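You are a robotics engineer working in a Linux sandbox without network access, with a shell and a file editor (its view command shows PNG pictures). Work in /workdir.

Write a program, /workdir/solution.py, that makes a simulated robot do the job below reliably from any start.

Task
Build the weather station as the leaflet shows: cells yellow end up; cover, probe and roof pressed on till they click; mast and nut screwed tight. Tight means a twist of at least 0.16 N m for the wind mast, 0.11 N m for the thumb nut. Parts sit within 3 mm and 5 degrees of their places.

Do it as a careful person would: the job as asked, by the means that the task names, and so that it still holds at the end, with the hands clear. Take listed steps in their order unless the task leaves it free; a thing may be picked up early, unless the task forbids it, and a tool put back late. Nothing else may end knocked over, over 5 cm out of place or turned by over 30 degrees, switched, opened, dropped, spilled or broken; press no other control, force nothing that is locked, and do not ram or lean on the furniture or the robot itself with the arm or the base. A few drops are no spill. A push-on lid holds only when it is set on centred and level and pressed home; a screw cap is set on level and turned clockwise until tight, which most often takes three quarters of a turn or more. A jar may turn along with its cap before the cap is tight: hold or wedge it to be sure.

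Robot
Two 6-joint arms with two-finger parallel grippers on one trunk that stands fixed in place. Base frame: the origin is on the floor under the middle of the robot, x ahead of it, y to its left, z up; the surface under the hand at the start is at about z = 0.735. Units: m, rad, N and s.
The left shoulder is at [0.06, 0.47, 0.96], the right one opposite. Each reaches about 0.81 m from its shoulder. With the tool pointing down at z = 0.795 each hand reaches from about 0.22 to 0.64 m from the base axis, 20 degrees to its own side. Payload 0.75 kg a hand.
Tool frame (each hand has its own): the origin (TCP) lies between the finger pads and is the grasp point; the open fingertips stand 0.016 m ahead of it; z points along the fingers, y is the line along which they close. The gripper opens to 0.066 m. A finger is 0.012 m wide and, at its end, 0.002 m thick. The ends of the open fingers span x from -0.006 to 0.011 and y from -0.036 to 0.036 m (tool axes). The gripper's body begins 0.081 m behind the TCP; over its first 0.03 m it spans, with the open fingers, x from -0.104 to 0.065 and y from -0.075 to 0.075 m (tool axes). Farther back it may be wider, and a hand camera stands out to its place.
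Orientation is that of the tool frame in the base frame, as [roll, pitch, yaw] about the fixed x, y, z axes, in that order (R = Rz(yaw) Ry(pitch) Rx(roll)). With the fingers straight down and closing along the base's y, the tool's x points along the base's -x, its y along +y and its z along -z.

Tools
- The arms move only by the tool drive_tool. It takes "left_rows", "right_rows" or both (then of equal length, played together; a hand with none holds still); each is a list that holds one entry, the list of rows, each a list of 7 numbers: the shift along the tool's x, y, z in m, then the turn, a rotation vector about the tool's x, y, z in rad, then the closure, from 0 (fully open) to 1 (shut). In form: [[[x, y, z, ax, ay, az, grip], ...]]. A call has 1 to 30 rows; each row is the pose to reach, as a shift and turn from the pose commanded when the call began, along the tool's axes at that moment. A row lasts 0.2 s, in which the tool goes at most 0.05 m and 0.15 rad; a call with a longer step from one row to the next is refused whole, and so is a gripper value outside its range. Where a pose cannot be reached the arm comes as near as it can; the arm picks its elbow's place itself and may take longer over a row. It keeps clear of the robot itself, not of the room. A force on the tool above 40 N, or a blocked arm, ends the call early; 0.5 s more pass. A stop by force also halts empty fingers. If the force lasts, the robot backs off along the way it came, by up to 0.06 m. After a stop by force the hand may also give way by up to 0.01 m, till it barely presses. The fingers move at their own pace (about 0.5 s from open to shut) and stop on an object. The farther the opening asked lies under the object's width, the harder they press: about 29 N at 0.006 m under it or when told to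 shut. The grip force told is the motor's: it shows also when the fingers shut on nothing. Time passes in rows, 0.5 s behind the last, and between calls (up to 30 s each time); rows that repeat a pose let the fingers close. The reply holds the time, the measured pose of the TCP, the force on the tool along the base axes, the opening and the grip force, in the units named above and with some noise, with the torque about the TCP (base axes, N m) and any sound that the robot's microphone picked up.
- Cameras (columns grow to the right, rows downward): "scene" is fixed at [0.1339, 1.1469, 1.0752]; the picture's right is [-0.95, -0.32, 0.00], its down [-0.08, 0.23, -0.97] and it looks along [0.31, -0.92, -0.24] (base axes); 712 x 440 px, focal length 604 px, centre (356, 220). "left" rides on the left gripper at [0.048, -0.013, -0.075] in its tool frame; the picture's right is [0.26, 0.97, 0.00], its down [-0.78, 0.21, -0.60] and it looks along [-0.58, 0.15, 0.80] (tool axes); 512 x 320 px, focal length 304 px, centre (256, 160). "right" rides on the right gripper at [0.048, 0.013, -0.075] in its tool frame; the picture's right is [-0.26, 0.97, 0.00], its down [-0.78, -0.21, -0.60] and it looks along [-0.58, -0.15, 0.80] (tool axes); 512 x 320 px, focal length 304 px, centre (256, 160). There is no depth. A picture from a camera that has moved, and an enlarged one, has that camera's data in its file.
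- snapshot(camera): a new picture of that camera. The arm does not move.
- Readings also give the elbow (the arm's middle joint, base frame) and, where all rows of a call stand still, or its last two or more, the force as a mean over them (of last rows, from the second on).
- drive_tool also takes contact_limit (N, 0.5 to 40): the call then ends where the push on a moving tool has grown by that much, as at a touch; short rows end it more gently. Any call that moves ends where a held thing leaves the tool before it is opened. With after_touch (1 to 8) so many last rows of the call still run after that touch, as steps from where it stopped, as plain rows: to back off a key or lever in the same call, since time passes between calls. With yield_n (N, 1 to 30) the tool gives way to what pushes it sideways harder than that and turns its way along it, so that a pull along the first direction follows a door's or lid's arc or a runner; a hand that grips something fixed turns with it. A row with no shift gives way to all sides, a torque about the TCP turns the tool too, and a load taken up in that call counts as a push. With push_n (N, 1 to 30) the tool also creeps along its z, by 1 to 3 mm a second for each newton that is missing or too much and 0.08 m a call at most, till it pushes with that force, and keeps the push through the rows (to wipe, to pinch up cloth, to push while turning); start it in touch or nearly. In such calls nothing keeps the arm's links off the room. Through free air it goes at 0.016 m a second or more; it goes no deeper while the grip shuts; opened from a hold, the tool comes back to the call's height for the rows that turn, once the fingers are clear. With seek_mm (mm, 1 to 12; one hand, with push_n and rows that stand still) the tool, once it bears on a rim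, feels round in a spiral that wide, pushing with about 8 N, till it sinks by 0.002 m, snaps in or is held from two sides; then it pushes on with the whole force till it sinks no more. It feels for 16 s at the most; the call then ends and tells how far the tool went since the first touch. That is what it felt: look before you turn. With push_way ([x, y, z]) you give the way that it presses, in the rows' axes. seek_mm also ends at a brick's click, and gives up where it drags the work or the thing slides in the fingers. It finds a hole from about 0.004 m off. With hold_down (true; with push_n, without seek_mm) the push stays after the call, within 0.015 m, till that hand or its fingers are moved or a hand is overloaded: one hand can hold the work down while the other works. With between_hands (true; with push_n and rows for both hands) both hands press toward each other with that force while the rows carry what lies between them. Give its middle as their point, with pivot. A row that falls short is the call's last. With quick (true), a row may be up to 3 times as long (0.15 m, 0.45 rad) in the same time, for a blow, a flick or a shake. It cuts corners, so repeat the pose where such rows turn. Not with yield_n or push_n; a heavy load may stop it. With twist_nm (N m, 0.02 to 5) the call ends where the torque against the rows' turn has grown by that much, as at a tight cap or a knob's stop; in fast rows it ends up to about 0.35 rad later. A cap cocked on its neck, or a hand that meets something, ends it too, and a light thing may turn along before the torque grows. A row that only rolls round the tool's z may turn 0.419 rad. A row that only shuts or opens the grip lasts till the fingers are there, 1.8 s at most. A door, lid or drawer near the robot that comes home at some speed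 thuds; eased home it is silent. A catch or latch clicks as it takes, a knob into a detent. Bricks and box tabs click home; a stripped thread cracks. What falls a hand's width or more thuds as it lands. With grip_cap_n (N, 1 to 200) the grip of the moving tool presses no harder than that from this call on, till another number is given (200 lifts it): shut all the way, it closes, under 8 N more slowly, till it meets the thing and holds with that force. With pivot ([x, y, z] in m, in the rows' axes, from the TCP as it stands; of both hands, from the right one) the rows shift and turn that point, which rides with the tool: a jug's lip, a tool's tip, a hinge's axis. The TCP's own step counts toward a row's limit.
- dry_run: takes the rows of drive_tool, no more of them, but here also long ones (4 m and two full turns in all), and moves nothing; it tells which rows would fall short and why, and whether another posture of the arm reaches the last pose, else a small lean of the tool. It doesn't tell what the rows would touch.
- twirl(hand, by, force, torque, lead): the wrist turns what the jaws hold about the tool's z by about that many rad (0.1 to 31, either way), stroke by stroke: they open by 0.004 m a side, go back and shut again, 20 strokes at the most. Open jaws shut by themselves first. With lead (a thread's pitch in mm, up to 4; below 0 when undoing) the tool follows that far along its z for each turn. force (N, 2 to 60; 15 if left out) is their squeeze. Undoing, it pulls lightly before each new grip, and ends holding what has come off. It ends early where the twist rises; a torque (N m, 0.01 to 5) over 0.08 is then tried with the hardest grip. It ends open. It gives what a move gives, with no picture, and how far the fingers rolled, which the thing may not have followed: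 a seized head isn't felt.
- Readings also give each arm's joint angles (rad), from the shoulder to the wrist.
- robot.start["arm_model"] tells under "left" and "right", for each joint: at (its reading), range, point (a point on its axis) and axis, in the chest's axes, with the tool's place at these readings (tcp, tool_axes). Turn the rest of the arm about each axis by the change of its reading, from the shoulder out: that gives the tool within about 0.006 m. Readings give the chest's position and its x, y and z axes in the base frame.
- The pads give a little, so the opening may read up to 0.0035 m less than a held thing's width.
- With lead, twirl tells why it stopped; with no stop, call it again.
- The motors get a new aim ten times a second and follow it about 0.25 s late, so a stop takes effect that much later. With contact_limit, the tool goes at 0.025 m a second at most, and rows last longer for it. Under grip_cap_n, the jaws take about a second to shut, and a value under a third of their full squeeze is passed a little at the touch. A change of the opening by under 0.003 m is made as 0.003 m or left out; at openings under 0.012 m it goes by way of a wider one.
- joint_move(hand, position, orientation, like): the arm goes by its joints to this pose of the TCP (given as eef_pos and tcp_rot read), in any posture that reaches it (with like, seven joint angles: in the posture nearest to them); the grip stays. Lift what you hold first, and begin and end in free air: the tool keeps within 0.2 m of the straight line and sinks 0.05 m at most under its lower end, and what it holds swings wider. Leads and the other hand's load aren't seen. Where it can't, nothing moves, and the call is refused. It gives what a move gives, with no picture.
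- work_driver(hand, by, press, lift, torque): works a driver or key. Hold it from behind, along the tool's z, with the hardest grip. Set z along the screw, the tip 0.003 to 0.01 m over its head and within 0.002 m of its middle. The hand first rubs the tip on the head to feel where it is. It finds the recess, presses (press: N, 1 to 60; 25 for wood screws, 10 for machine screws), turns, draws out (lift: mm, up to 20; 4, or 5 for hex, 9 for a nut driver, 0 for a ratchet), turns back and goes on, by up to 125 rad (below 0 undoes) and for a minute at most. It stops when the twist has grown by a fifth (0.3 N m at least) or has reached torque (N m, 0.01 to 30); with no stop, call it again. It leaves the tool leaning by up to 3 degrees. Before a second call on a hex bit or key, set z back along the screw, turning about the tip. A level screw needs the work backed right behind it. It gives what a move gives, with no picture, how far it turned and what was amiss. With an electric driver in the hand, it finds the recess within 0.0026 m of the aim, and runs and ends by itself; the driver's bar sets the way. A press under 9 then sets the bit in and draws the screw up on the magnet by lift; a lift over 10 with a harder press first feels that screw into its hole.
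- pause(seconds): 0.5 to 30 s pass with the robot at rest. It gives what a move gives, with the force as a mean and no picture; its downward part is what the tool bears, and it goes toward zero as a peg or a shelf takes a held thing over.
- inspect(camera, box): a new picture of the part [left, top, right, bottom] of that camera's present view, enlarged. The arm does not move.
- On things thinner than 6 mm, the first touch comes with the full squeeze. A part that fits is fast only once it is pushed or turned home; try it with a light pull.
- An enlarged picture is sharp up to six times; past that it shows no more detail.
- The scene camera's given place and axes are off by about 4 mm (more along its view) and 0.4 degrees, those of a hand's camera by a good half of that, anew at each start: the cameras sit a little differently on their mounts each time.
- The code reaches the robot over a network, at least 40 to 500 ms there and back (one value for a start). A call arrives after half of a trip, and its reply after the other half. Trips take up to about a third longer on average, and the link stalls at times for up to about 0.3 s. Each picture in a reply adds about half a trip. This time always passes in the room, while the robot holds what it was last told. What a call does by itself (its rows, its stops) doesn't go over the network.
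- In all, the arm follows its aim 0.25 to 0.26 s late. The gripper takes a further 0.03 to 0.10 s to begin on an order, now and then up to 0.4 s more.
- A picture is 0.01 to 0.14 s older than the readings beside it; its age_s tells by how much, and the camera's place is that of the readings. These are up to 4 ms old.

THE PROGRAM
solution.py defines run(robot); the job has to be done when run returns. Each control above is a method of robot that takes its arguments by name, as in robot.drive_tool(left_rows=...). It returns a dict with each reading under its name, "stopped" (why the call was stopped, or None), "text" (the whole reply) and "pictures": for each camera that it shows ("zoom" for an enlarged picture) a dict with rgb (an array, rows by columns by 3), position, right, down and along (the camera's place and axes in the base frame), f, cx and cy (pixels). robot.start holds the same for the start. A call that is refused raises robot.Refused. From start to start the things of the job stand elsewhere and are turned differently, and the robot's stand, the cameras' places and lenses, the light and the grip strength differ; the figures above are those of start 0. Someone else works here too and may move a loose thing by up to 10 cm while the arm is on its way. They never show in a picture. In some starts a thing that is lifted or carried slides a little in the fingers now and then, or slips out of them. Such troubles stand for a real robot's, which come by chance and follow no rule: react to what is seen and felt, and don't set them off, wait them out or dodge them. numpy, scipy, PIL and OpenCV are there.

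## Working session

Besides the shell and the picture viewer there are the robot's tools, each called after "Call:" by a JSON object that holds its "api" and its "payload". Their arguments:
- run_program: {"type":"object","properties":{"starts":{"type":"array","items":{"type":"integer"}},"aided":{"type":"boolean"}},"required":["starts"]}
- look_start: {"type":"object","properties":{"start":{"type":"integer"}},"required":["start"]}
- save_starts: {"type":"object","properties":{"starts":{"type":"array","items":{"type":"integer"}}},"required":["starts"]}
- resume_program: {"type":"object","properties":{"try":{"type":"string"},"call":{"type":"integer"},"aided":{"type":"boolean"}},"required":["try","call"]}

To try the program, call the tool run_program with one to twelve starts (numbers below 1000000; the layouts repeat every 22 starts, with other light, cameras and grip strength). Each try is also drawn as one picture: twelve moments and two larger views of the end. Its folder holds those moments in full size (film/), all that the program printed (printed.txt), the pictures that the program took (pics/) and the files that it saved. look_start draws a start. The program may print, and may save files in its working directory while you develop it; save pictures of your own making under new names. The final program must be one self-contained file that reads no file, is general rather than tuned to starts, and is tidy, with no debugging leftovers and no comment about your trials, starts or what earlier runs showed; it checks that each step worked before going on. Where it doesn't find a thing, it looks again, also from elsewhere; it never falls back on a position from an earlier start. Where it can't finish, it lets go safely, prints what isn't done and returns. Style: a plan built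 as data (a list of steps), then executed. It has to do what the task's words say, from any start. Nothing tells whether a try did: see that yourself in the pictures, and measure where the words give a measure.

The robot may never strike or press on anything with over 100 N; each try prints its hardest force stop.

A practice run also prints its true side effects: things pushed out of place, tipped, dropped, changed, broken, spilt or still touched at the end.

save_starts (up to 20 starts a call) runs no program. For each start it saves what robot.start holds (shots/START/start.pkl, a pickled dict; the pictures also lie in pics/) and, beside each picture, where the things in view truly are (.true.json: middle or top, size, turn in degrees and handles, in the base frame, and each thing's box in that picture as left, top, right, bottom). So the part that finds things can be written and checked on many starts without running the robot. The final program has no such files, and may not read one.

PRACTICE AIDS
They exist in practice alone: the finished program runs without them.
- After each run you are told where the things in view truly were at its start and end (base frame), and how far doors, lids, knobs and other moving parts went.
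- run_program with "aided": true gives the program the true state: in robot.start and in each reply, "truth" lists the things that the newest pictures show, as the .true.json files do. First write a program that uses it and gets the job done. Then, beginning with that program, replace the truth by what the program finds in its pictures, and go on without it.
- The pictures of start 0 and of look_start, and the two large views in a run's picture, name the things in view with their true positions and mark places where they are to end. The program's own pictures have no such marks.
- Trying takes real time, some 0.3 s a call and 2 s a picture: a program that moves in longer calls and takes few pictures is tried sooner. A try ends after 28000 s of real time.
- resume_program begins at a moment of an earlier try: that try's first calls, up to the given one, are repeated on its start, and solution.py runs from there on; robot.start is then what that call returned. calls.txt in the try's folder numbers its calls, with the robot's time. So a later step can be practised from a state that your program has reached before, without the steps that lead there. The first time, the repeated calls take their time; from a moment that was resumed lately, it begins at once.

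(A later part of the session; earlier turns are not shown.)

```bash
cd /workdir && sed -n 420,540p src/k_build.py && cat src/i_bench.py src/j_plan.py
```

```text
        """
        thing = self.placed
        hold, back, forth = widest_sweep(Site(thing.at(self.squared(step, thing, 0.0)), self.rooms(thing), spot=spot))
        note("wind", spot, hold.arm.name, hold.style.tilt / DEG, back / DEG, forth / DEG, mm(self.offset(step, thing)))
        thing.T, arm = self.squared(step, thing, np.clip(self.offset(step, thing)[2], 0, step.travel * MM)), hold.arm
        self.park(arm)
        self.reach(thing, hold)
        slack, idle, firm, tight = {back: arm.bias, forth: arm.bias}, [], [], False

        def swing_open(end):
            arm.bias = slack[end]
            arm.orbit(thing.T @ hold.grip, thing.T[:3, 3], end, free=True)
            slack[end] = arm.bias

        while not tight and len(firm) * (back - forth) < turns * 2 * math.pi:
            swing_open(back)
            self.sight(arm)
            pads = apply(thing.T @ hold.grip, PAD)
            miss = apply(arm.hand, PAD) - pads
            if len(idle) < 3 or norm(apply(arm.hand, PAD) - pads) > STRAY:
                swing_open(forth)
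                idle.append(arm.torque[2])
                note("  idle", mm(miss), arm.torque[2], mm(apply(arm.hand, PAD) - pads))
                if len(idle) > len(firm) + 9:
                    raise Trouble(f"the fingers cannot follow the {thing.kind}")
                continue
            self.shut_on(thing, arm)
            axis, arm.bias = pads + arm.hand[:3, 1] * (arm.hand[:3, 1] @ (arm.hand[:3, 3] - pads)), slack[forth]
            h0 = arm.hand
            arm.orbit(shifted(arm.hand, -MM * UP), axis, forth - back)
            firm.append(arm.torque[2] - np.median(idle) > twist)
            tight = firm[-1] and any(firm[-3:-1])
            note("  STROKE", len(firm), "FIRM" if firm[-1] else "", f"a={rotvec(arm.hand[:3, :3] @ h0[:3, :3].T)[2] / DEG:.0f}", arm.torque[2] - np.median(idle), "miss", mm(miss), "end", mm(apply(arm.hand @ inv(h0), axis) - axis), mm(arm.width), "at", mm(self.offset(step, thing)))
            arm.open_to(hold.style.opening)
        swing_open(back)
        arm.orbit(thing.T @ hold.grip, thing.T[:3, 3], 0.0)
        arm.let_go()
        return tight

    # Seeing a step through

    def free_hands(self, step):
        """Sets down what is still held, and takes both hands out of the way."""
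        for arm in self.arms:
            if arm.engaged:
                arm.ease()
            over_seat = arm.load and norm(self.offset(step, arm.load)[:2]) < 20 * MM
            if arm.load and arm.grips:
                if over_seat:
                    self.lift_off(step, arm)
                self.park(arm.other)
                self.set_down(arm, self.stages(arm.load, {arm: self.room(arm, alone=True)}))
            elif over_seat:
                self.leave_on(arm)
            elif arm.engaged:
                arm.let_go()
        self.park(self.arms[1])
        for arm in self.arms:
            if not self.park(arm):
                arm.slide(shifted(arm.hand, LIFT * UP))
                raise Trouble(f"the {arm.name} hand finds no way out")
        self.upset = False

    def advance(self, step):
        """Does what the step needs next; tells whether it is seen to be done."""
        if self.upset:
            self.free_hands(step)
        if not self.placed:
            while self.stale:
                self.take_stock(collections.Counter(s.part for s in PLAN) - collections.Counter(t.kind for t in self.built))
                self.stale = self.make_room()
            self.put_on(step)
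        height = self.check(step)
        if height is None:
            self.put_on(step)
        elif step.twists and (height > SEATED or not self.fast):
            stage = step.twists[self.passes % len(step.twists)]
            self.fast = self.wind(step, *stage) and stage is step.twists[-1]
            self.passes += 1
        elif height < SEATED and (self.fast or not step.clicks):
            return not step.may_lean or self.true_up()
        elif step.pressable:
            self.fast |= self.press(step)
        else:
            self.put_on(step)
        return False

    def carry_out(self, step):
        """Works at a step until it is done, starting afresh after a mishap; tells whether that worked."""
        self.placed, self.fast = None, False
        for _ in range(ROUNDS):
            try:
                if self.advance(step):
                    return True
            except self.mishaps as mishap:
                print(f"{step.part}: {mishap}")
                note("TROUBLE", step.part, mishap)
                self.upset = self.stale = True
        return False

    def withdraw(self, step):
        for _ in range(3):
            try:
                return self.free_hands(step)
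            except self.mishaps as mishap:
                print(f"withdrawing: {mishap}")


def run(robot):
    builder = Builder(robot)
    left = list(itertools.dropwhile(builder.carry_out, PLAN))
    builder.withdraw((left or PLAN)[0])
    print("Not done: " + ", ".join(step.part for step in left) if left else "The weather station is built.")


# --------------------------------------------------------- knowing the bench

# Poses of a hand for the survey: x, y to its own side, z, azimuth, tilt, roll.
SURVEY = [(.25, .48, 1.05, 15, -18, 0), (.34, .42, 1.07, 60, -8, 0), (.37, .52, 1.07, 0, 0, 0),
          (.50, .44, 1.05, 65, 0, 0), (.50, .52, 1.05, 0, 5, 0), (.55, .58, 1.02, 0, 0, 85),
          (.55, .42, 1.03, 0, 15, 45), (.44, .36, 1.07, -30, 15, 0), (.38, .46, 1.03, -90, 0, 0),
          (.25, .30, 1.05, 10, -20, 0), (.25, .06, 1.04, 0, -16, 0), (.36, .20, 1.08, 0, 0, -45),
          (.48, .22, 1.05, -25, 10, 0), (.54, .24, 1.01, -60, 25, -30), (.50, .12, 1.03, -10, 28, 0),
          (.44, .10, 1.08, 20, 20, 30), (.36, .06, 1.05, 0, 0, 0), (.42, .00, 1.02, -45, 25, -45),
          (.40, .22, 1.00, -80, 20, -50), (.50, .34, 1.00, 0, 0, 100)]
PARKED, JITTER = (.25, .45, 1.08, 0, 0, 0), np.array([0.03, 0.03, 0.005, 15, 4, 15])
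SPINS = {"rotor": range(12, 120, 12), "vane": range(12, 360, 12)}      # turns that these may take on the mast
# Neighbourhoods in which a part may be set down to be taken anew, and how: tip about x and y, number of yaws.
STAGING = [(0.36, 0.0), (0.40, 0.20), (0.40, -0.20), (0.42, 0.42), (0.42, -0.42)]
STAGE_RESTS = {kind: [(0, 0, 1)] for kind in RESTS} | {
    "cell": [(0, 0, 1), (0, 90, 12)], "cover": [(0, 0, 9), (90, 0, 12), (0, 90, 12)], "probe": [(0, 90, 12)],
    "tube": [(0, 0, 1), (0, 90, 12)], "funnel": [(0, 0, 1), (0, 59, 12)], "mast": [(0, 94, 12)],
    "nut": [(0, 0, 1), (0, 90, 12)]}


def posture(arm, x, y, z, azimuth, tilt, roll):
    R = pointing(arm.side * azimuth * DEG, tilt * DEG, arm.side * roll * DEG)
    return arm.joints(pose((x, arm.side * y, z), R))


class Bench:
    """The two arms, and what is known of the things before them."""

    def __init__(self, robot):
        self.arms = [Arm(robot, name) for name in HANDS]
        self.arms[0].other, self.arms[1].other = self.arms[::-1]
        self.chance, self.surveyed = np.random.default_rng(0), False
        self.mat = self.base = None
        self.fixtures, self.loose, self.built = [], [], []

    def things(self, *without):
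        return [thing for thing in [self.base] + self.fixtures + self.built + self.loose if thing not in without]

    def scene(self, viewer):
        """All that may show in a picture of this arm's camera, but for its own fingers."""
        return self.things() + viewer.other.body()

    def room(self, arm, *without, alone=False):
        things = self.things(arm.load, *without)
        things += [thing.at(thing.T @ pose(rotation=rot_z(turn * DEG))) for thing in things
                   if thing in self.built for turn in SPINS.get(thing.kind, ())[1::2]]
        return Room(arm, self.mat, things, None if alone else arm.other)

    def rooms(self, thing):
        """For each arm, what it has to keep clear of when it handles this part."""
        return {arm: self.room(arm, thing, alone=True) for arm in self.arms}

    def pick_cost(self, thing):
        site = Site(thing, self.rooms(thing))
        return cheapest_way(site, site, [])[0] / 2

    def imagined(self, **changes):
        """A copy of the bench with some of its things changed."""
        bench = copy.copy(self)
        vars(bench).update(changes)
        return bench

    # Moving about

    def try_going(self, arm, q):
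        """Takes an arm round all that is known to these joint angles; tells whether there was a way."""
        path = self.room(arm).route(q, self.chance) if self.base else [q]
        if path:
            arm.follow([via for via in path for _ in range(2)], 0.7 if arm.load else 1.0)
        return bool(path)

    def go(self, arm, q):
        if not (self.try_going(arm, q) or self.park(arm.other) and self.try_going(arm, q)):
            raise Trouble(f"the {arm.name} arm finds no free way")

    def park(self, arm):
        """Takes an empty hand out of the way; tells whether it is there."""
        q = posture(arm, *PARKED)
        parked = not arm.load and (np.abs(arm.q - q).max() < 0.1 or self.try_going(arm, q))
        if parked and arm.drift > MOST_DRIFT:
            arm.rebase()
        return parked

    # Looking

    def survey(self):
        """Each hand in turn takes pictures of its half of the table, from other places each time."""
        views = []
        for arm in self.arms:
            self.park(arm.other)
            self.park(arm)
            arm.open_to(FULL_OPENING)
            for place in np.array(SURVEY):
                q = posture(arm, *place + self.chance.uniform(-1, 1, 6) * JITTER * self.surveyed)
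                if self.try_going(arm, q if arm.in_range(q) else posture(arm, *place)):
                    views.append(arm.look())
        self.surveyed = True
        return views

    def get_bearings(self, views):
        """Calibrates the arms, so that the mat comes out level and at its known height."""
        for arm in self.arms:
            own = [view for view in views if view.arm is arm]
            seat_camera(arm, own)
            arm.gain[:] = balance(own)
            for view in own:
                arm.finish(view)
        tracks = find_tracks(views)
        calibrate(self.arms, views, tracks)
        mat = find_mat(views)
        levelling = turned(np.eye(4), swing(mat.T[:3, 2], UP), mat.T[:3, 3])
        calibrate(self.arms, views, tracks, shifted(levelling, UP * (TABLE_HEIGHT + MAT_THICKNESS - mat.T[2, 3])))

    def find_station(self, views):
        """Finds the mat and the base."""
        mat = find_mat(views)
        base = find_base(views, mat, [thing.at(inv(self.base.T) @ thing.T) for thing in self.built])
        self.mat, self.base = mat, self.base or base
        self.fixtures = [Thing(kind, mat.T) for kind in HOLDERS + ["leaflet"]]
        self.move_station(base.T)

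    def move_station(self, T):
        """Notes the base's new pose; what has been built goes with it."""
        motion = T @ inv(self.base.T)
        for thing in [self.base] + self.built:
            thing.T = motion @ thing.T

    def take_stock(self, wanted):
        """Finds the loose parts, given as a count by kind; if any is missing, it looks a second time."""
        views = self.survey()
        if self.base is None:
            self.get_bearings(views)
        self.find_station(views)
        self.loose = search(wanted, views, self.mat, self.things(*self.loose))
        missing = wanted - collections.Counter(thing.kind for thing in self.loose)
        if missing:
            self.loose += search(missing, views + self.survey(), self.mat, self.things())
        note("stock", len(self.loose), dict(missing), [(t.kind, round(t.rating, 2)) for t in self.loose if t.rating < 0.5])

    def viewpoints(self, arm, ball, points, elevation, side):
        """Joint angles from which the camera sees these points in a ball (middle, radius), the best first.

        The best are near and at about this elevation; if a level direction is given, they look along or against it.
        """
        (middle, radius), scene, queue = ball, self.scene(arm), []
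        target = Thing("ball", pose(middle), Shape(block("black", *[(-radius / MM, radius / MM)] * 3)))
        distances = np.repeat(0.165 + radius + np.array([0, 0.05, 0.11, 0.18, 0.26]), 3)
        mounts = np.array([pose((0, 0, -d), rot_z(roll)) for d, roll in zip(distances, itertools.cycle((0, -0.6, 0.6)))])

        @functools.cache
        def hidden(*eye):
            seen = np.ones(len(points), bool)
            for piece, T in in_line(np.array(eye), target, scene):
                origin, local = apply(inv(T), eye), apply(inv(T), points)
                seen &= (piece.entry(origin, local - origin) > 0.98) | (piece.distance(local) < MM)
            return 1 - seen.mean()

        for azimuth, rise in itertools.product(np.arange(0, 360, 12) * DEG, np.array([14, 22, 31, 41, 52, 64, 80]) * DEG):
            axes = rot_z(azimuth) @ rot_y(math.pi / 2 + rise) @ rot_z(-math.pi / 2)
            cameras = pose(middle, axes) @ mounts
            qs = arm.joints(cameras @ inv(arm.true_mount))
            costs = ((rise - elevation) / 0.5) ** 2 + 4 * distances + 0.4 * strain(qs) + 0.12 * np.abs(qs - arm.q).max(1)
            costs += self.chance.normal(0, 0.08) - (0 if side is None else 4 * min(abs(side @ axes[:, 2]), 0.8))
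            queue += [(costs[k], tuple(cameras[k, :3, 3]), tuple(qs[k])) for k in np.flatnonzero(arm.in_range(qs))]
        heapq.heapify(queue)
        while queue:
            cost, eye, q = heapq.heappop(queue)
            if eye:
                heapq.heappush(queue, (cost + 5 * hidden(*eye), (), q))
            else:
                yield np.array(q)

    def go_to_see(self, arm, ball, points, elevation, side=None):
        """Takes the camera to the best free viewpoint; returns the level direction across its line of sight."""
        if arm.width < FULL_OPENING - 4 * MM:
            arm.open_to(FULL_OPENING)
        room = self.room(arm)
        free = (q for q in self.viewpoints(arm, ball, points, elevation, side)
                if room.spare(q, FULL_OPENING, 20 * MM) >= 20 * MM)
        for q in itertools.islice(free, 4):
            if self.try_going(arm, q):
                return unit(np.cross(ball[0] - (arm.hand @ arm.true_mount)[:3, 3], UP))
        raise Trouble(f"the {arm.name} camera finds no place to look from")

    def views_of(self, arm, ball, points, elevation, side=None):
        """Two enlarged pictures of a ball, from different sides."""
        views = []
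        for _ in range(2):
            side = self.go_to_see(arm, ball, points, elevation, side)
            views.append(arm.look(*ball))
        return views

    # Places to set things down

    def stages(self, thing, rooms, *planned):
        """Sites on free ground at which this part would rest, clear of the planned things too."""
        others = [t for t in self.things(thing) + list(planned) if t.kind != "leaflet"]
        tree = cKDTree(np.vstack([apply(t.T, t.shape.skin)[:, :2] for t in others]))
        grid = np.array(list(itertools.product(np.arange(0.30, 0.56, 0.01), np.arange(-0.55, 0.56, 0.01))))
        local = apply(inv(self.mat.T), np.c_[grid, np.zeros(len(grid))])
        inside = (self.mat.shape.points[:, :2].max(0) - np.abs(local[:, :2])).min(1)
        free = tree.query(grid)[0] - thing.shape.radius
        usable = (free > 12 * MM) & (np.abs(inside) > min(thing.shape.radius, 45 * MM) + 10 * MM)
        sites = []
        for zone in STAGING:
            worth = np.where(usable, np.minimum(free, 0.07) - 0.25 * np.linalg.norm(grid - zone, axis=1), -1)
            k = np.argmax(worth)
            place = np.r_[grid[k], self.mat.T[2, 3] - (MAT_THICKNESS if inside[k] < 0 else 0)]
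            for about_x, about_y, steps in STAGE_RESTS[thing.kind] if usable[k] else ():
                for yaw in np.arange(steps) * 2 * math.pi / steps:
                    R = rot_z(yaw) @ rot_y(about_y * DEG) @ rot_x(about_x * DEG)
                    sites.append(Site(thing.at(resting(thing.kind, R, place)), rooms, spins=True))
        return sites


# ------------------------------------------------------------------ the plan

@dataclass(frozen=True)
class Step:
    """A part goes on or into its host, down a guide of `travel` mm to `place` (mm, in the host's frame).

    The fingers that hold it push with up to `force`.  A part that `clicks` is pressed until it does,
    and drawn upright if it `may_lean` after that.
    A screw gets a `first_turn` from the hand that brings it.  Its `twists` tell where it is held after that,
    the twist in N m up to which it is turned there, and the most turns.
    """
    part: str
    host: str
    place: tuple
    travel: float
    force: float = 9.0
    clicks: bool = False
    may_lean: bool = False
    first_turn: float = 0.0
    twists: tuple = ()

    @property
    def pressable(self):
        return f"{self.part} top" in GRIPS


PLAN = [
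    Step("cell", "base", (HOLDER - CELL_STEP, 0, 26.5), 33.5, force=14),
    Step("cell", "base", (HOLDER + CELL_STEP, 0, 26.5), 33.5, force=14),
    Step("cover", "base", (HOLDER, 0, 27.1), 49, force=20, clicks=True),
    Step("probe", "base", (TEMP, 0, 27.5), 10, force=20, clicks=True, may_lean=True),
    Step("louvre", "probe", (0, 0, 10), 62),
    Step("louvre", "probe", (0, 0, 23), 49),
    Step("louvre", "probe", (0, 0, 36), 36),
    Step("louvre", "probe", (0, 0, 49), 23),
    Step("roof", "probe", (0, 0, 62.5), 9.5, force=20, clicks=True, may_lean=True),
    Step("tube", "base", (RAIN, 0, 26), 17.5),
    Step("funnel", "tube", (0, 0, 60), 10),
    Step("mast", "base", (WIND, 0, 27.5), 10, first_turn=20 * DEG,
         twists=(("mast", 0.12, 5.5), ("mast collar", 0.2, 1.5))),
    Step("rotor", "mast", (0, 0, 99), 71),
    Step("ring", "mast", (0, 0, 129), 41),
    Step("vane", "mast", (0, 0, 137.3), 32.7),
    Step("nut", "mast", (0, 0, 162), 12, first_turn=45 * DEG, twists=(("nut", 0.14, 9),)),
]
HOSTS = {step.part: step.host for step in PLAN}
```

```bash
cd /workdir && cat src/b_shapes.py src/f_arm.py
```

```text
# -------------------------------------------------------------------- shapes

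class Piece:
    """A convex solid, or (with `facing`) a flat mark seen from that side only."""

    def __init__(self, points, colour, facing=None):
        self.points, self.colour, self.facing = np.asarray(points, float), colour, facing
        self.middle = (self.points.min(0) + self.points.max(0)) / 2
        self.radius = np.linalg.norm(self.points - self.middle, axis=1).max()
        if facing is None:
            self.hull = ConvexHull(self.points)
            self.planes = np.unique(np.round(self.hull.equations, 6), axis=0)

    def entry(self, origin, rays):
        """How far along each ray the solid begins; infinite where the ray misses it."""
        slope = rays @ self.planes[:, :3].T
        slope[np.abs(slope) < 1e-12] = 1e-12
        depth = -(self.planes[:, :3] @ origin + self.planes[:, 3]) / slope
        near, far = np.where(slope < 0, depth, 0).max(1), np.where(slope > 0, depth, np.inf).min(1)
        return np.where(near < far, near, np.inf)

    def distance(self, points):
        return (points @ self.planes[:, :3].T + self.planes[:, 3]).max(-1)

    def skin(self, spacing):
        """Points spread over the surface."""
        points = []
        for a, b, c in self.points[self.hull.simplices]:
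            n, m = (math.ceil(norm(side) / spacing) + 1 for side in (b - a, c - a))
            u, v = np.meshgrid(np.linspace(0, 1, n), np.linspace(0, 1, m))
            inside = u + v <= 1 + 1e-9
            points.append(a + np.outer(u[inside], b - a) + np.outer(v[inside], c - a))
        points = np.vstack(points)
        return points[np.unique(np.round(points / spacing), axis=0, return_index=True)[1]]


def circle(radius, z, sides=40):
    a = np.linspace(0, 2 * math.pi, sides, endpoint=False)
    return np.c_[radius * np.cos(a), radius * np.sin(a), np.full(sides, z)]


def lathe(colour, *profile, at=(0, 0, 0), axes=np.eye(3), sides=40):
    """A turned piece from (radius, height) pairs; all in mm."""
    return Piece((np.vstack([circle(r, z, sides) for r, z in profile]) @ axes.T + at) * MM, colour)


def block(colour, xs, ys, zs, axes=np.eye(3)):
    return Piece(np.array(list(itertools.product(xs, ys, zs))) @ axes.T * MM, colour)


def loft(colour, *layers):
    """A piece through rectangles, each given as (height, x range, y range) in mm."""
    return Piece(np.array([(x, y, z) for z, xs, ys in layers for x in xs for y in ys]) * MM, colour)


def rounded(colour, half_x, half_y, corner, *profile):
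    """A box with round corners from (inset, height) pairs in mm."""
    rings = [circle(corner - inset, z, 16) @ rot_z(11.25 * DEG) for inset, z in profile]
    return Piece(np.vstack([c + np.sign(c) * [half_x - corner, half_y - corner, 0] for c in rings]) * MM, colour)


def hole(radius, z, at=(0, 0, 0), facing=1):
    return Piece((circle(radius, z, 24) + at) * MM, "shade", facing * UP)


class Shape:
    def __init__(self, *pieces):
        self.pieces = pieces
        self.solids = [p for p in pieces if p.facing is None]
        self.points = np.vstack([p.points for p in self.solids])
        self.middle = (self.points.min(0) + self.points.max(0)) / 2
        self.radius = np.linalg.norm(self.points - self.middle, axis=1).max()
        self.height = self.points[:, 2].max()

    def skin(self):
        return np.vstack([p.skin(3 * MM if p.radius < 0.1 else p.radius / 25) for p in self.solids])

    def distance(self, points):
        """How far points lie outside the shape (rather too little); below zero inside."""
        return np.min([p.distance(points) for p in self.solids], 0)


def rotor_pieces():
    yield from (lathe("black", (10.75, 0), (10.75, 29)), hole(4.1, 29))
    cup = [(13.25 * math.cos(a), 13.25 * math.sin(a) - 1.45) for a in np.radians([0, 20, 40, 60, 78])]
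    for A in (rot_z(k * 120 * DEG) for k in range(3)):
        yield block("black", (9, 39), (-1.3, 1.3), (11.3, 15.7), A)
        yield lathe("black", *cup, at=A @ [50, 0, 13.55], axes=A @ rot_x(90 * DEG), sides=20)


def vane_pieces():
    fin = ((-50.6, 1.9), (-50.6, 11.6), (-68.2, 39.5), (-88, 39.5), (-82, 1.9))
    return (lathe("red", (10.85, 0), (10.85, 23.2)), hole(4.1, 23.2),
            block("red", (-50.6, 42.3), (-2, 2), (2, 7.2)),
            lathe("steel", (2.2, 42.3), (4.5, 46.5), (4.5, 59.4), (0.5, 77.7),
                  at=(0, 0, 4.6), axes=rot_y(90 * DEG), sides=16),
            Piece(np.array([(x, y, z) for x, z in fin for y in (-1, 1)]) * MM, "red"))


# The sockets' places along the base, in mm.
TEMP, HOLDER, WIND, RAIN, CELL_STEP = -110, -35, 35, 110, 9.27

# Each shape stands upright on its origin.
SHAPES = {
    "cell": Shape(lathe("black", (7, 0), (7, 35)), lathe("yellow", (7, 35), (7, 47.6))),
    "cover": Shape(rounded("blue", 23.3, 14, 1.8, (0, 0), (0, 52.7), (1.4, 54.2))),
    "probe": Shape(lathe("red", (6.8, 10), (6.8, 70), (5.3, 72)), lathe("steel", (2.8, 0), (2.8, 10), sides=20)),
    "louvre": Shape(lathe("white", (26.1, 0), (26.1, 8.2), (11.2, 13.1)), hole(7.5, 13.1)),
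    "roof": Shape(lathe("blue", (26, 0), (26, 11), (20, 16), (11, 18.3), (2, 19))),
    "tube": Shape(lathe("grey", (17, 0), (17, 70))),
    "funnel": Shape(lathe("black", (12.2, 0), (12.9, 1), (12.9, 10.7)),
                    lathe("black", (16.9, 10.7), (25.8, 21.5), (25.8, 31.2))),
    "mast": Shape(lathe("black", (13.8, 10), (13.8, 26)), lathe("steel", (9, 26), (9, 98.3)),
                  lathe("steel", (3.9, 98.3), (3.9, 168), (2.7, 170)),
                  lathe("steel", (2.3, 0), (3, 0.8), (3, 10), sides=20)),
    "rotor": Shape(*rotor_pieces()),
    "ring": Shape(lathe("white", (11.1, 0), (11.1, 6.6), (10.6, 7.1)), hole(4.4, 7.1)),
    "vane": Shape(*vane_pieces()),
    "nut": Shape(lathe("blue", (13.1, 0), (13.1, 13.6), (10, 15.8))),
    "base": Shape(rounded("grey", 150, 42.4, 4, (0, 0), (0, 24), (2, 26)),
                  lathe("black", (14.8, 26), (14.8, 37.5), at=(TEMP, 0, 0)), hole(3, 37.5, (TEMP, 0, 0)),
                  block("black", (HOLDER - 19.5, HOLDER + 19.5), (-10.3, 10.3), (26, 60)),
                  hole(7.25, 60, (HOLDER - CELL_STEP, 0, 0)), hole(7.25, 60, (HOLDER + CELL_STEP, 0, 0)),
                  lathe("black", (14.8, 26), (14.8, 37.5), at=(WIND, 0, 0)), hole(3.9, 37.5, (WIND, 0, 0)),
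                  lathe("black", (21.4, 26), (21.4, 43.5), at=(RAIN, 0, 0))),
    # The mat and what belongs to it share one origin, under the base's middle.
    "mat": Shape(block("mat", (-430, 430), (-150, 150), (-9, 0))),
    "rack": Shape(block("wood", (-337, -193), (71, 109), (0, 19))),
    "stand": Shape(block("wood", (208, 242), (-17, 17), (0, 15))),
    "peg": Shape(lathe("wood", (3.5, 0), (3.5, 14), at=(176, 105, 0), sides=8)),
    "leaflet": Shape(loft("paper", (-9, (-235, 235), (168, 337)), (270, (-235, 235), (329, 337)))),
}
MAT_THICKNESS = 9 * MM
# Parts that may stand in a holder on the mat: the holder, and the part's place there in mm.
HOMES = {"probe": ("rack", (-215, 90, 6)), "mast": ("stand", (225, 0, 5)), "vane": ("peg", (176, 105, 0))}
HOLDERS = [holder for holder, _ in HOMES.values()]

FINGER_TIP = ((16, (-1.1, 8.8), (0, 1.7)), (-44, (-21.8, 20.6), (5.4, 28.5)))
FINGER_ROOT = ((-41, (-20, 20), (5, 27)), (-48, (-22, 28), (5, 31)), (-56, (-24, 31), (5.5, 34)),
               (-66, (-24, 30), (6, 37)), (-82, (-22, 20), (7, 42)))
HAND_BODY = (block("black", (-20, 22), (-75, 75), (-112, -80)),
             block("black", (-35, 35), (-35, 35), (-235, -105)),
             loft("black", (-85, (-104, -60), (-23, 23)), (-140, (-112, -20), (-23, 23))),
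             loft("black", (-70, (40, 66), (-30, 30)), (-100, (20, 66), (-30, 30))))
LIMB = Shape(block("black", (-36, 36), (-36, 36), (-30, 330)))


def fingers(colour, width, *lofts):
    """Both fingers' pieces at an opening in mm."""
    return [loft(colour, *[(z, xs, [side * (y + width / 2) for y in ys]) for z, xs, ys in layers])
            for layers in lofts for side in (1, -1)]


@functools.cache
def hand_shape(width):
    """The gripper in its tool frame at an opening in whole mm."""
    return Shape(*fingers("black", width, FINGER_TIP, FINGER_ROOT), *HAND_BODY)


class Thing:
    """A shape at a pose T."""

    def __init__(self, kind, T, shape=None):
        self.kind, self.T, self.shape = kind, T, shape or SHAPES[kind]

    @property
    def middle(self):
        return apply(self.T, self.shape.middle)

    def at(self, T):
        return Thing(self.kind, T, self.shape)


# ---------------------------------------------------------------------- arms

ROW_SHIFT, ROW_TURN, MOST_ROWS = 0.045, 0.14, 30
MOST_DRIFT = 25                                     # calls, after which the commanded pose is no longer known well
STIFFNESS = np.array([45, 240, 200, 22, 37, 15])    # of the joints, in N m per rad
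SPRING, STRIDE_PUSH = 400, 1.5                      # a hand's upward give in N per m, and the push of a blocked step
CLICKS = ("snap", "click")
SWOOP, LEAST_TURN = 12 * MM, np.array([0.005, 0.012, 0.010, 0.008, 0.008, 0.008])


def limb(start, end):
    return Thing("limb", pose(start, rot(swing(UP, unit(end - start)))), LIMB)


def cut_short(reply):
    return reply["stopped"] or "out of reach" in reply["text"]


class Arm:
    """One arm with its hand, its camera and the part that it holds."""

    def __init__(self, robot, name):
        start = robot.start
        self.robot, self.name, self.side = robot, name, 1 if name == "left" else -1
        self.shoulder = np.add(start["arm_model"][name]["point"][1], start["chest position"])
        self.adopt(np.zeros(17))
        self.closure, self.clicked, self.other = 0.0, False, None
        self.load = self.grip = self.engaged = None     # the held part, its pose in the hand, and the Hold in use
        self.take(start)
        self.aim, self.bias, self.drift = self.read, np.zeros(6), math.inf
        picture = start["pictures"][name]
        self.mount = self.given_mount = inv(self.read) @ camera_pose(picture)
        self.lens, self.frame = picture["f"], np.array(np.shape(picture["rgb"])[1::-1])
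        self.gain = np.ones(3, np.float32)

    def adopt(self, errors):
        """Takes on a calibration: joint offsets, the camera's shift and turn, and the stand's shift and tilt."""
        self.errors, self.stand = errors, self.stand_at(errors)

    def stand_at(self, errors):
        return shifted(turned(np.eye(4), np.r_[errors[15:], 0], self.shoulder - PEDESTAL * UP), errors[12:15])

    def take(self, reply):
        rotation = Rotation.from_euler("xyz", reply[f"{self.name}_tcp_rot"]).as_matrix()
        self.read, self.width = pose(reply[f"{self.name}_eef_pos"], rotation), reply[f"{self.name}_width"]
        self.force, self.torque = np.array(reply[f"{self.name}_ft_force"]), np.array(reply[f"{self.name}_torque"])
        self.clicked |= any(word in line for line in reply["text"].splitlines() if "heard" in line for word in CLICKS)
        if self.load:
            self.load.T = self.hand @ self.grip

    @property
    def q(self):
        return self.motors(self.read) + self.errors[:6]

    @property
    def hand(self):
        return self.hand_at(self.q)

    def hand_at(self, q):
        return self.stand @ forward(self.shoulder, q)

    def joints(self, T):
        """The true joint angles for one true pose of the hand, or an array of them."""
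        return inverse(self.shoulder, inv(self.stand) @ T)

    def motors(self, T):
        """The joint angles that go with a pose as the robot reads it or is told it."""
        return inverse(self.shoulder, T)

    def hold(self, thing):
        """Notes that the hand holds this thing where it now is, or nothing."""
        self.load, self.grip = thing, thing and inv(self.hand) @ thing.T

    def body(self):
        elbow, wrist, _ = arm_points(self.shoulder, self.q)
        return [Thing("hand", self.hand, hand_shape(round(self.width / MM))), limb(elbow, wrist), limb(self.shoulder, elbow)]

    def in_range(self, q):
        return np.minimum(joint_margin(q), joint_margin(q - self.errors[:6]) + 0.05) > 0

    # Moving

    def play(self, aims):
        """Sends commanded poses as rows; returns the last reply."""
        for first in range(0, len(aims), MOST_ROWS):
            batch = aims[first:first + MOST_ROWS]
            steps = np.round([difference(np.eye(4), inv(self.aim) @ T) for T in batch], 4)
            rows = [step + [self.closure] for step in steps.tolist()]
            reply = self.robot.drive_tool(**{f"{self.name}_rows": [rows]})
            self.take(reply)
            self.other.take(reply)
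            self.aim = self.aim @ pose(steps[-1, :3], rot(steps[-1, 3:]))
            self.drift += 1
            if cut_short(reply):
                self.aim, self.drift = self.read, math.inf
                break
        return reply

    def slack(self, q):
        """Each joint's usual sag, and half of its backlash."""
        reach = norm((forward(self.shoulder, q)[:3, 3] - self.shoulder)[:2])
        return np.array([0, 0.01 - 0.052 * reach, -0.010, 0, 0, 0]), np.array([0.003, 0.026 * reach, 0.005, 0, 0, 0])

    def rows_for(self, path, pace):
        """Commanded poses that lead through joint waypoints, and the way that each joint last turns."""
        here, commands = self.q, [self.motors(self.aim)]
        lead = commands[0] - here
        for a, b in zip([here] + path, path):
            way = np.sign(b - a) * (np.abs(b - a) > 0.001)
            for q in (a, b):
                sag, backlash = self.slack(q)
                lead = np.where(way, sag + way * backlash + self.bias - self.errors[:6], lead)
                if q is b or np.abs(q + lead - commands[-1]).max() > 0.006:
                    commands.append(q + lead)
        aims = []
        for a, b in zip(commands, commands[1:]):
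            for count in itertools.count(1):
                poses = [forward(self.shoulder, q) for q in np.linspace(a, b, count + 1)]
                steps = np.array([difference(A, B) for A, B in zip(poses, poses[1:])]).reshape(-1, 2, 3)
                if (np.linalg.norm(steps, axis=2) < pace * np.array([ROW_SHIFT, ROW_TURN])).all():
                    break
            aims += poses[1:]
        return aims, way

    def follow(self, path, pace=1.0, free=True):
        """Moves through joint waypoints.  In free air, what is missed teaches the arm its slack."""
        aims, way = self.rows_for(path, pace)
        reply = self.play(aims + aims[-1:])
        if cut_short(reply):
            raise Trouble(f"the {self.name} arm fell short: {reply['stopped'] or 'out of reach'}")
        if free:
            miss = np.clip(path[-1] - self.q, -0.02, 0.02) * np.abs(way)
            self.bias = np.clip(self.bias + miss * [0.6, 0.6, 0.5, 0.4, 0.4, 0.4], -0.035, 0.035)

    def line(self, T, start=None):
        """Joint waypoints that take the hand straight to a pose."""
        start = self.hand if start is None else start
        step = difference(start, T)
        count = math.ceil(max(norm(step[:3]) / 0.012, norm(step[3:]) / 0.06, 1e-3))
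        return list(self.joints(np.array([between(start, T, (k + 1) / count) for k in range(count)])))

    def slide(self, T, free=True):
        self.follow(self.line(T), 0.3, free)

    def rebase(self):
        """Commands an absolute pose, so that the rows that follow start from a known aim."""
        aim = forward(self.shoulder, self.motors(self.read) + self.slack(self.q)[0])
        mirror = np.where([1, 0, 0, 1, 0, 1], -self.side, 1)
        self.take(self.robot.joint_move(
            hand=self.name, position=aim[:3, 3].tolist(), like=np.insert(self.q * mirror, 2, 0).tolist(),
            orientation=Rotation.from_matrix(aim[:3, :3]).as_euler("xyz").tolist()))
        self.aim, self.bias, self.drift = aim, np.zeros(6), 0

    def swoop(self, T, point):
        """Comes down on a pose with each joint turning one way; returns how far a point of the hand is off."""
        end, above = (self.joints(shifted(T, up * UP)) for up in (0, SWOOP))
        way = np.where(end - above > [0, -0.004, 0, 0, 0, 0], 1, -1)      # a shoulder that hardly turns comes from above
        start = end - way * np.maximum(np.abs(above - end), LEAST_TURN)
        self.follow(self.line(shifted(T, SWOOP * UP))[:-1] + [start, end], 0.15)
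        note("    swoop", mm(apply(self.hand, point) - apply(T, point)), mm(self.bias))
        return apply(self.hand, point) - apply(T, point)

    def orbit(self, T, centre, angle, free=False):
        """Takes the hand round a vertical axis, to the pose T turned by this angle."""
        now = rotvec(self.hand[:3, :3] @ T[:3, :3].T)[2]
        angles = np.linspace(now, angle, 1 + math.ceil(abs(angle - now) / (0.85 * ROW_TURN)))[1:]
        self.follow([self.joints(turned(T, a * UP, centre)) for a in angles], free=free)

    def settle(self, T, point, tolerance, tries=7):
        """Comes down on a pose until a point of the hand is within a tolerance (x, y, z); tells whether it got there."""
        self.swoop(shifted(T, 6 * MM * UP), point)
        for leniency in np.linspace(1, 2, tries):
            miss = self.swoop(T, point)
            if miss[2] > 5 * MM:
                break
            if norm(miss / tolerance) < leniency:
                return True
        return False

    def pressing(self, q, point):
        """The lead of each joint's aim that makes a point of the hand press down with one newton."""
        heights = [apply(forward(self.shoulder, q + d), point)[2] for d in np.vstack([1e-4 * np.eye(6), np.zeros(6)])]
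        return (heights[6] - np.array(heights[:6])) / 1e-4 / STIFFNESS

    def descent(self, point, floor):
        """Goes on straight down step by step, the shorter the nearer a point of the hand is to the floor's height.

        What resists is met with a growing push on that point.  Yields each step's reply and the push that was in vain.
        """
        height = lambda: apply(self.hand, point)[2]
        top, lead = self.hand, self.motors(self.aim) - self.q
        start, force = height(), 0.0
        while True:
            before = height()
            stride = np.clip(min(start - before - 3 * MM, before - floor - 3 * MM), 2 * MM, 2 * MM if force else 7 * MM)
            q = self.joints(shifted(top, (before - stride - start) * UP))
            aim = forward(self.shoulder, q + lead + force * self.pressing(q, point))
            reply = self.play([between(self.aim, aim, 0.5), aim, aim, aim])
            headway = before - height()
            note("    low", mm(apply(self.hand, point) - apply(top, point))[:2], mm(height() - floor), "f", force, "F", self.force @ rot_z(q[0]))
            stuck = headway < 0.5 * MM
            yield reply, (force + STRIDE_PUSH) * stuck
            force = min(1.25 * force + 1.2, force + 3) if stuck else max(force - SPRING * (headway - stride), 0.0) * (force > 0)

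    def drag(self, T, tolerance):
        """Draws what the fingers grip along against its friction, until the hand is at a pose or past it."""
        way, lead = difference(self.hand, T)[:3], np.zeros(3)
        for _ in range(20):
            self.slide(shifted(T, lead), free=False)
            miss = difference(self.hand, T)[:3] * [1, 1, 0]
            note("  drag", d6(self.hand, T), mm(lead), self.force, mm(self.width))
            if norm(miss) < tolerance or miss @ way < 0:
                break
            lead = np.clip(lead + 0.7 * miss + MM * unit(miss), -0.03, 0.03)
        self.ease()

    def ease(self):
        """Takes all push out of the arm."""
        aim = forward(self.shoulder, self.q + self.slack(self.q)[0] + self.bias - self.errors[:6])
        self.play([between(self.aim, aim, share) for share in (0.3, 0.6, 1, 1)])

    def open_to(self, width):
        self.closure = float(np.clip(1 - width / FULL_OPENING, 0, 1))
        self.play([self.aim] * 2)

    @property
    def grips(self):
        """Whether the fingers stand as wide as the part that they are meant to hold."""
        return -5 < self.width / MM - self.engaged.style.span < 3

    def let_go(self):
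        """Opens the fingers, and draws the hand clear."""
        hold, self.engaged = self.engaged, None
        self.hold(None)
        self.open_to(hold.style.opening)
        self.slide(self.hand @ pose(hold.away))

    # Looking

    def camera_at(self, q, errors):
        hand = self.stand_at(errors) @ forward(self.shoulder, q + errors[:6])
        return hand @ pose(errors[6:9], rot(errors[9:12])) @ self.mount

    @property
    def true_mount(self):
        return pose(self.errors[6:9], rot(self.errors[9:12])) @ self.mount

    def look(self, middle=None, radius=None):
        """A new picture; if a ball is given, enlarged to show that ball."""
        if middle is None:
            reply = self.robot.snapshot(camera=self.name)
        else:
            x, y, z = apply(inv(self.hand @ self.true_mount), middle)
            half = np.clip(radius / max(z, 0.02) * self.lens / self.frame[1], 1 / 12, 1 / 2) * self.frame
            centre = np.clip(np.array([x, y]) / max(z, 0.02) * self.lens + self.frame / 2, half, self.frame - half)
            box = [int(round(edge)) for edge in np.r_[centre - half, centre + half]]
            reply = self.robot.inspect(camera=self.name, box=box)
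        picture = reply["pictures"][self.name if middle is None else "zoom"]
        q = self.motors(camera_pose(picture) @ inv(self.given_mount))
        view = View(picture["rgb"], picture["f"], (picture["cx"], picture["cy"]), np.eye(4), self, q)
        self.finish(view)
        return view

    def finish(self, view):
        """Gives a view its calibrated pose and colours, and masks the hand's own fingers."""
        view.T = self.true_mount
        own = [piece.points for piece in hand_shape(round(self.width / MM)).solids[:4]]
        view.free = ~view.cover(own, 3 * view.f / self.lens)
        view.T, view.gain = self.camera_at(view.q, self.errors), self.gain
```

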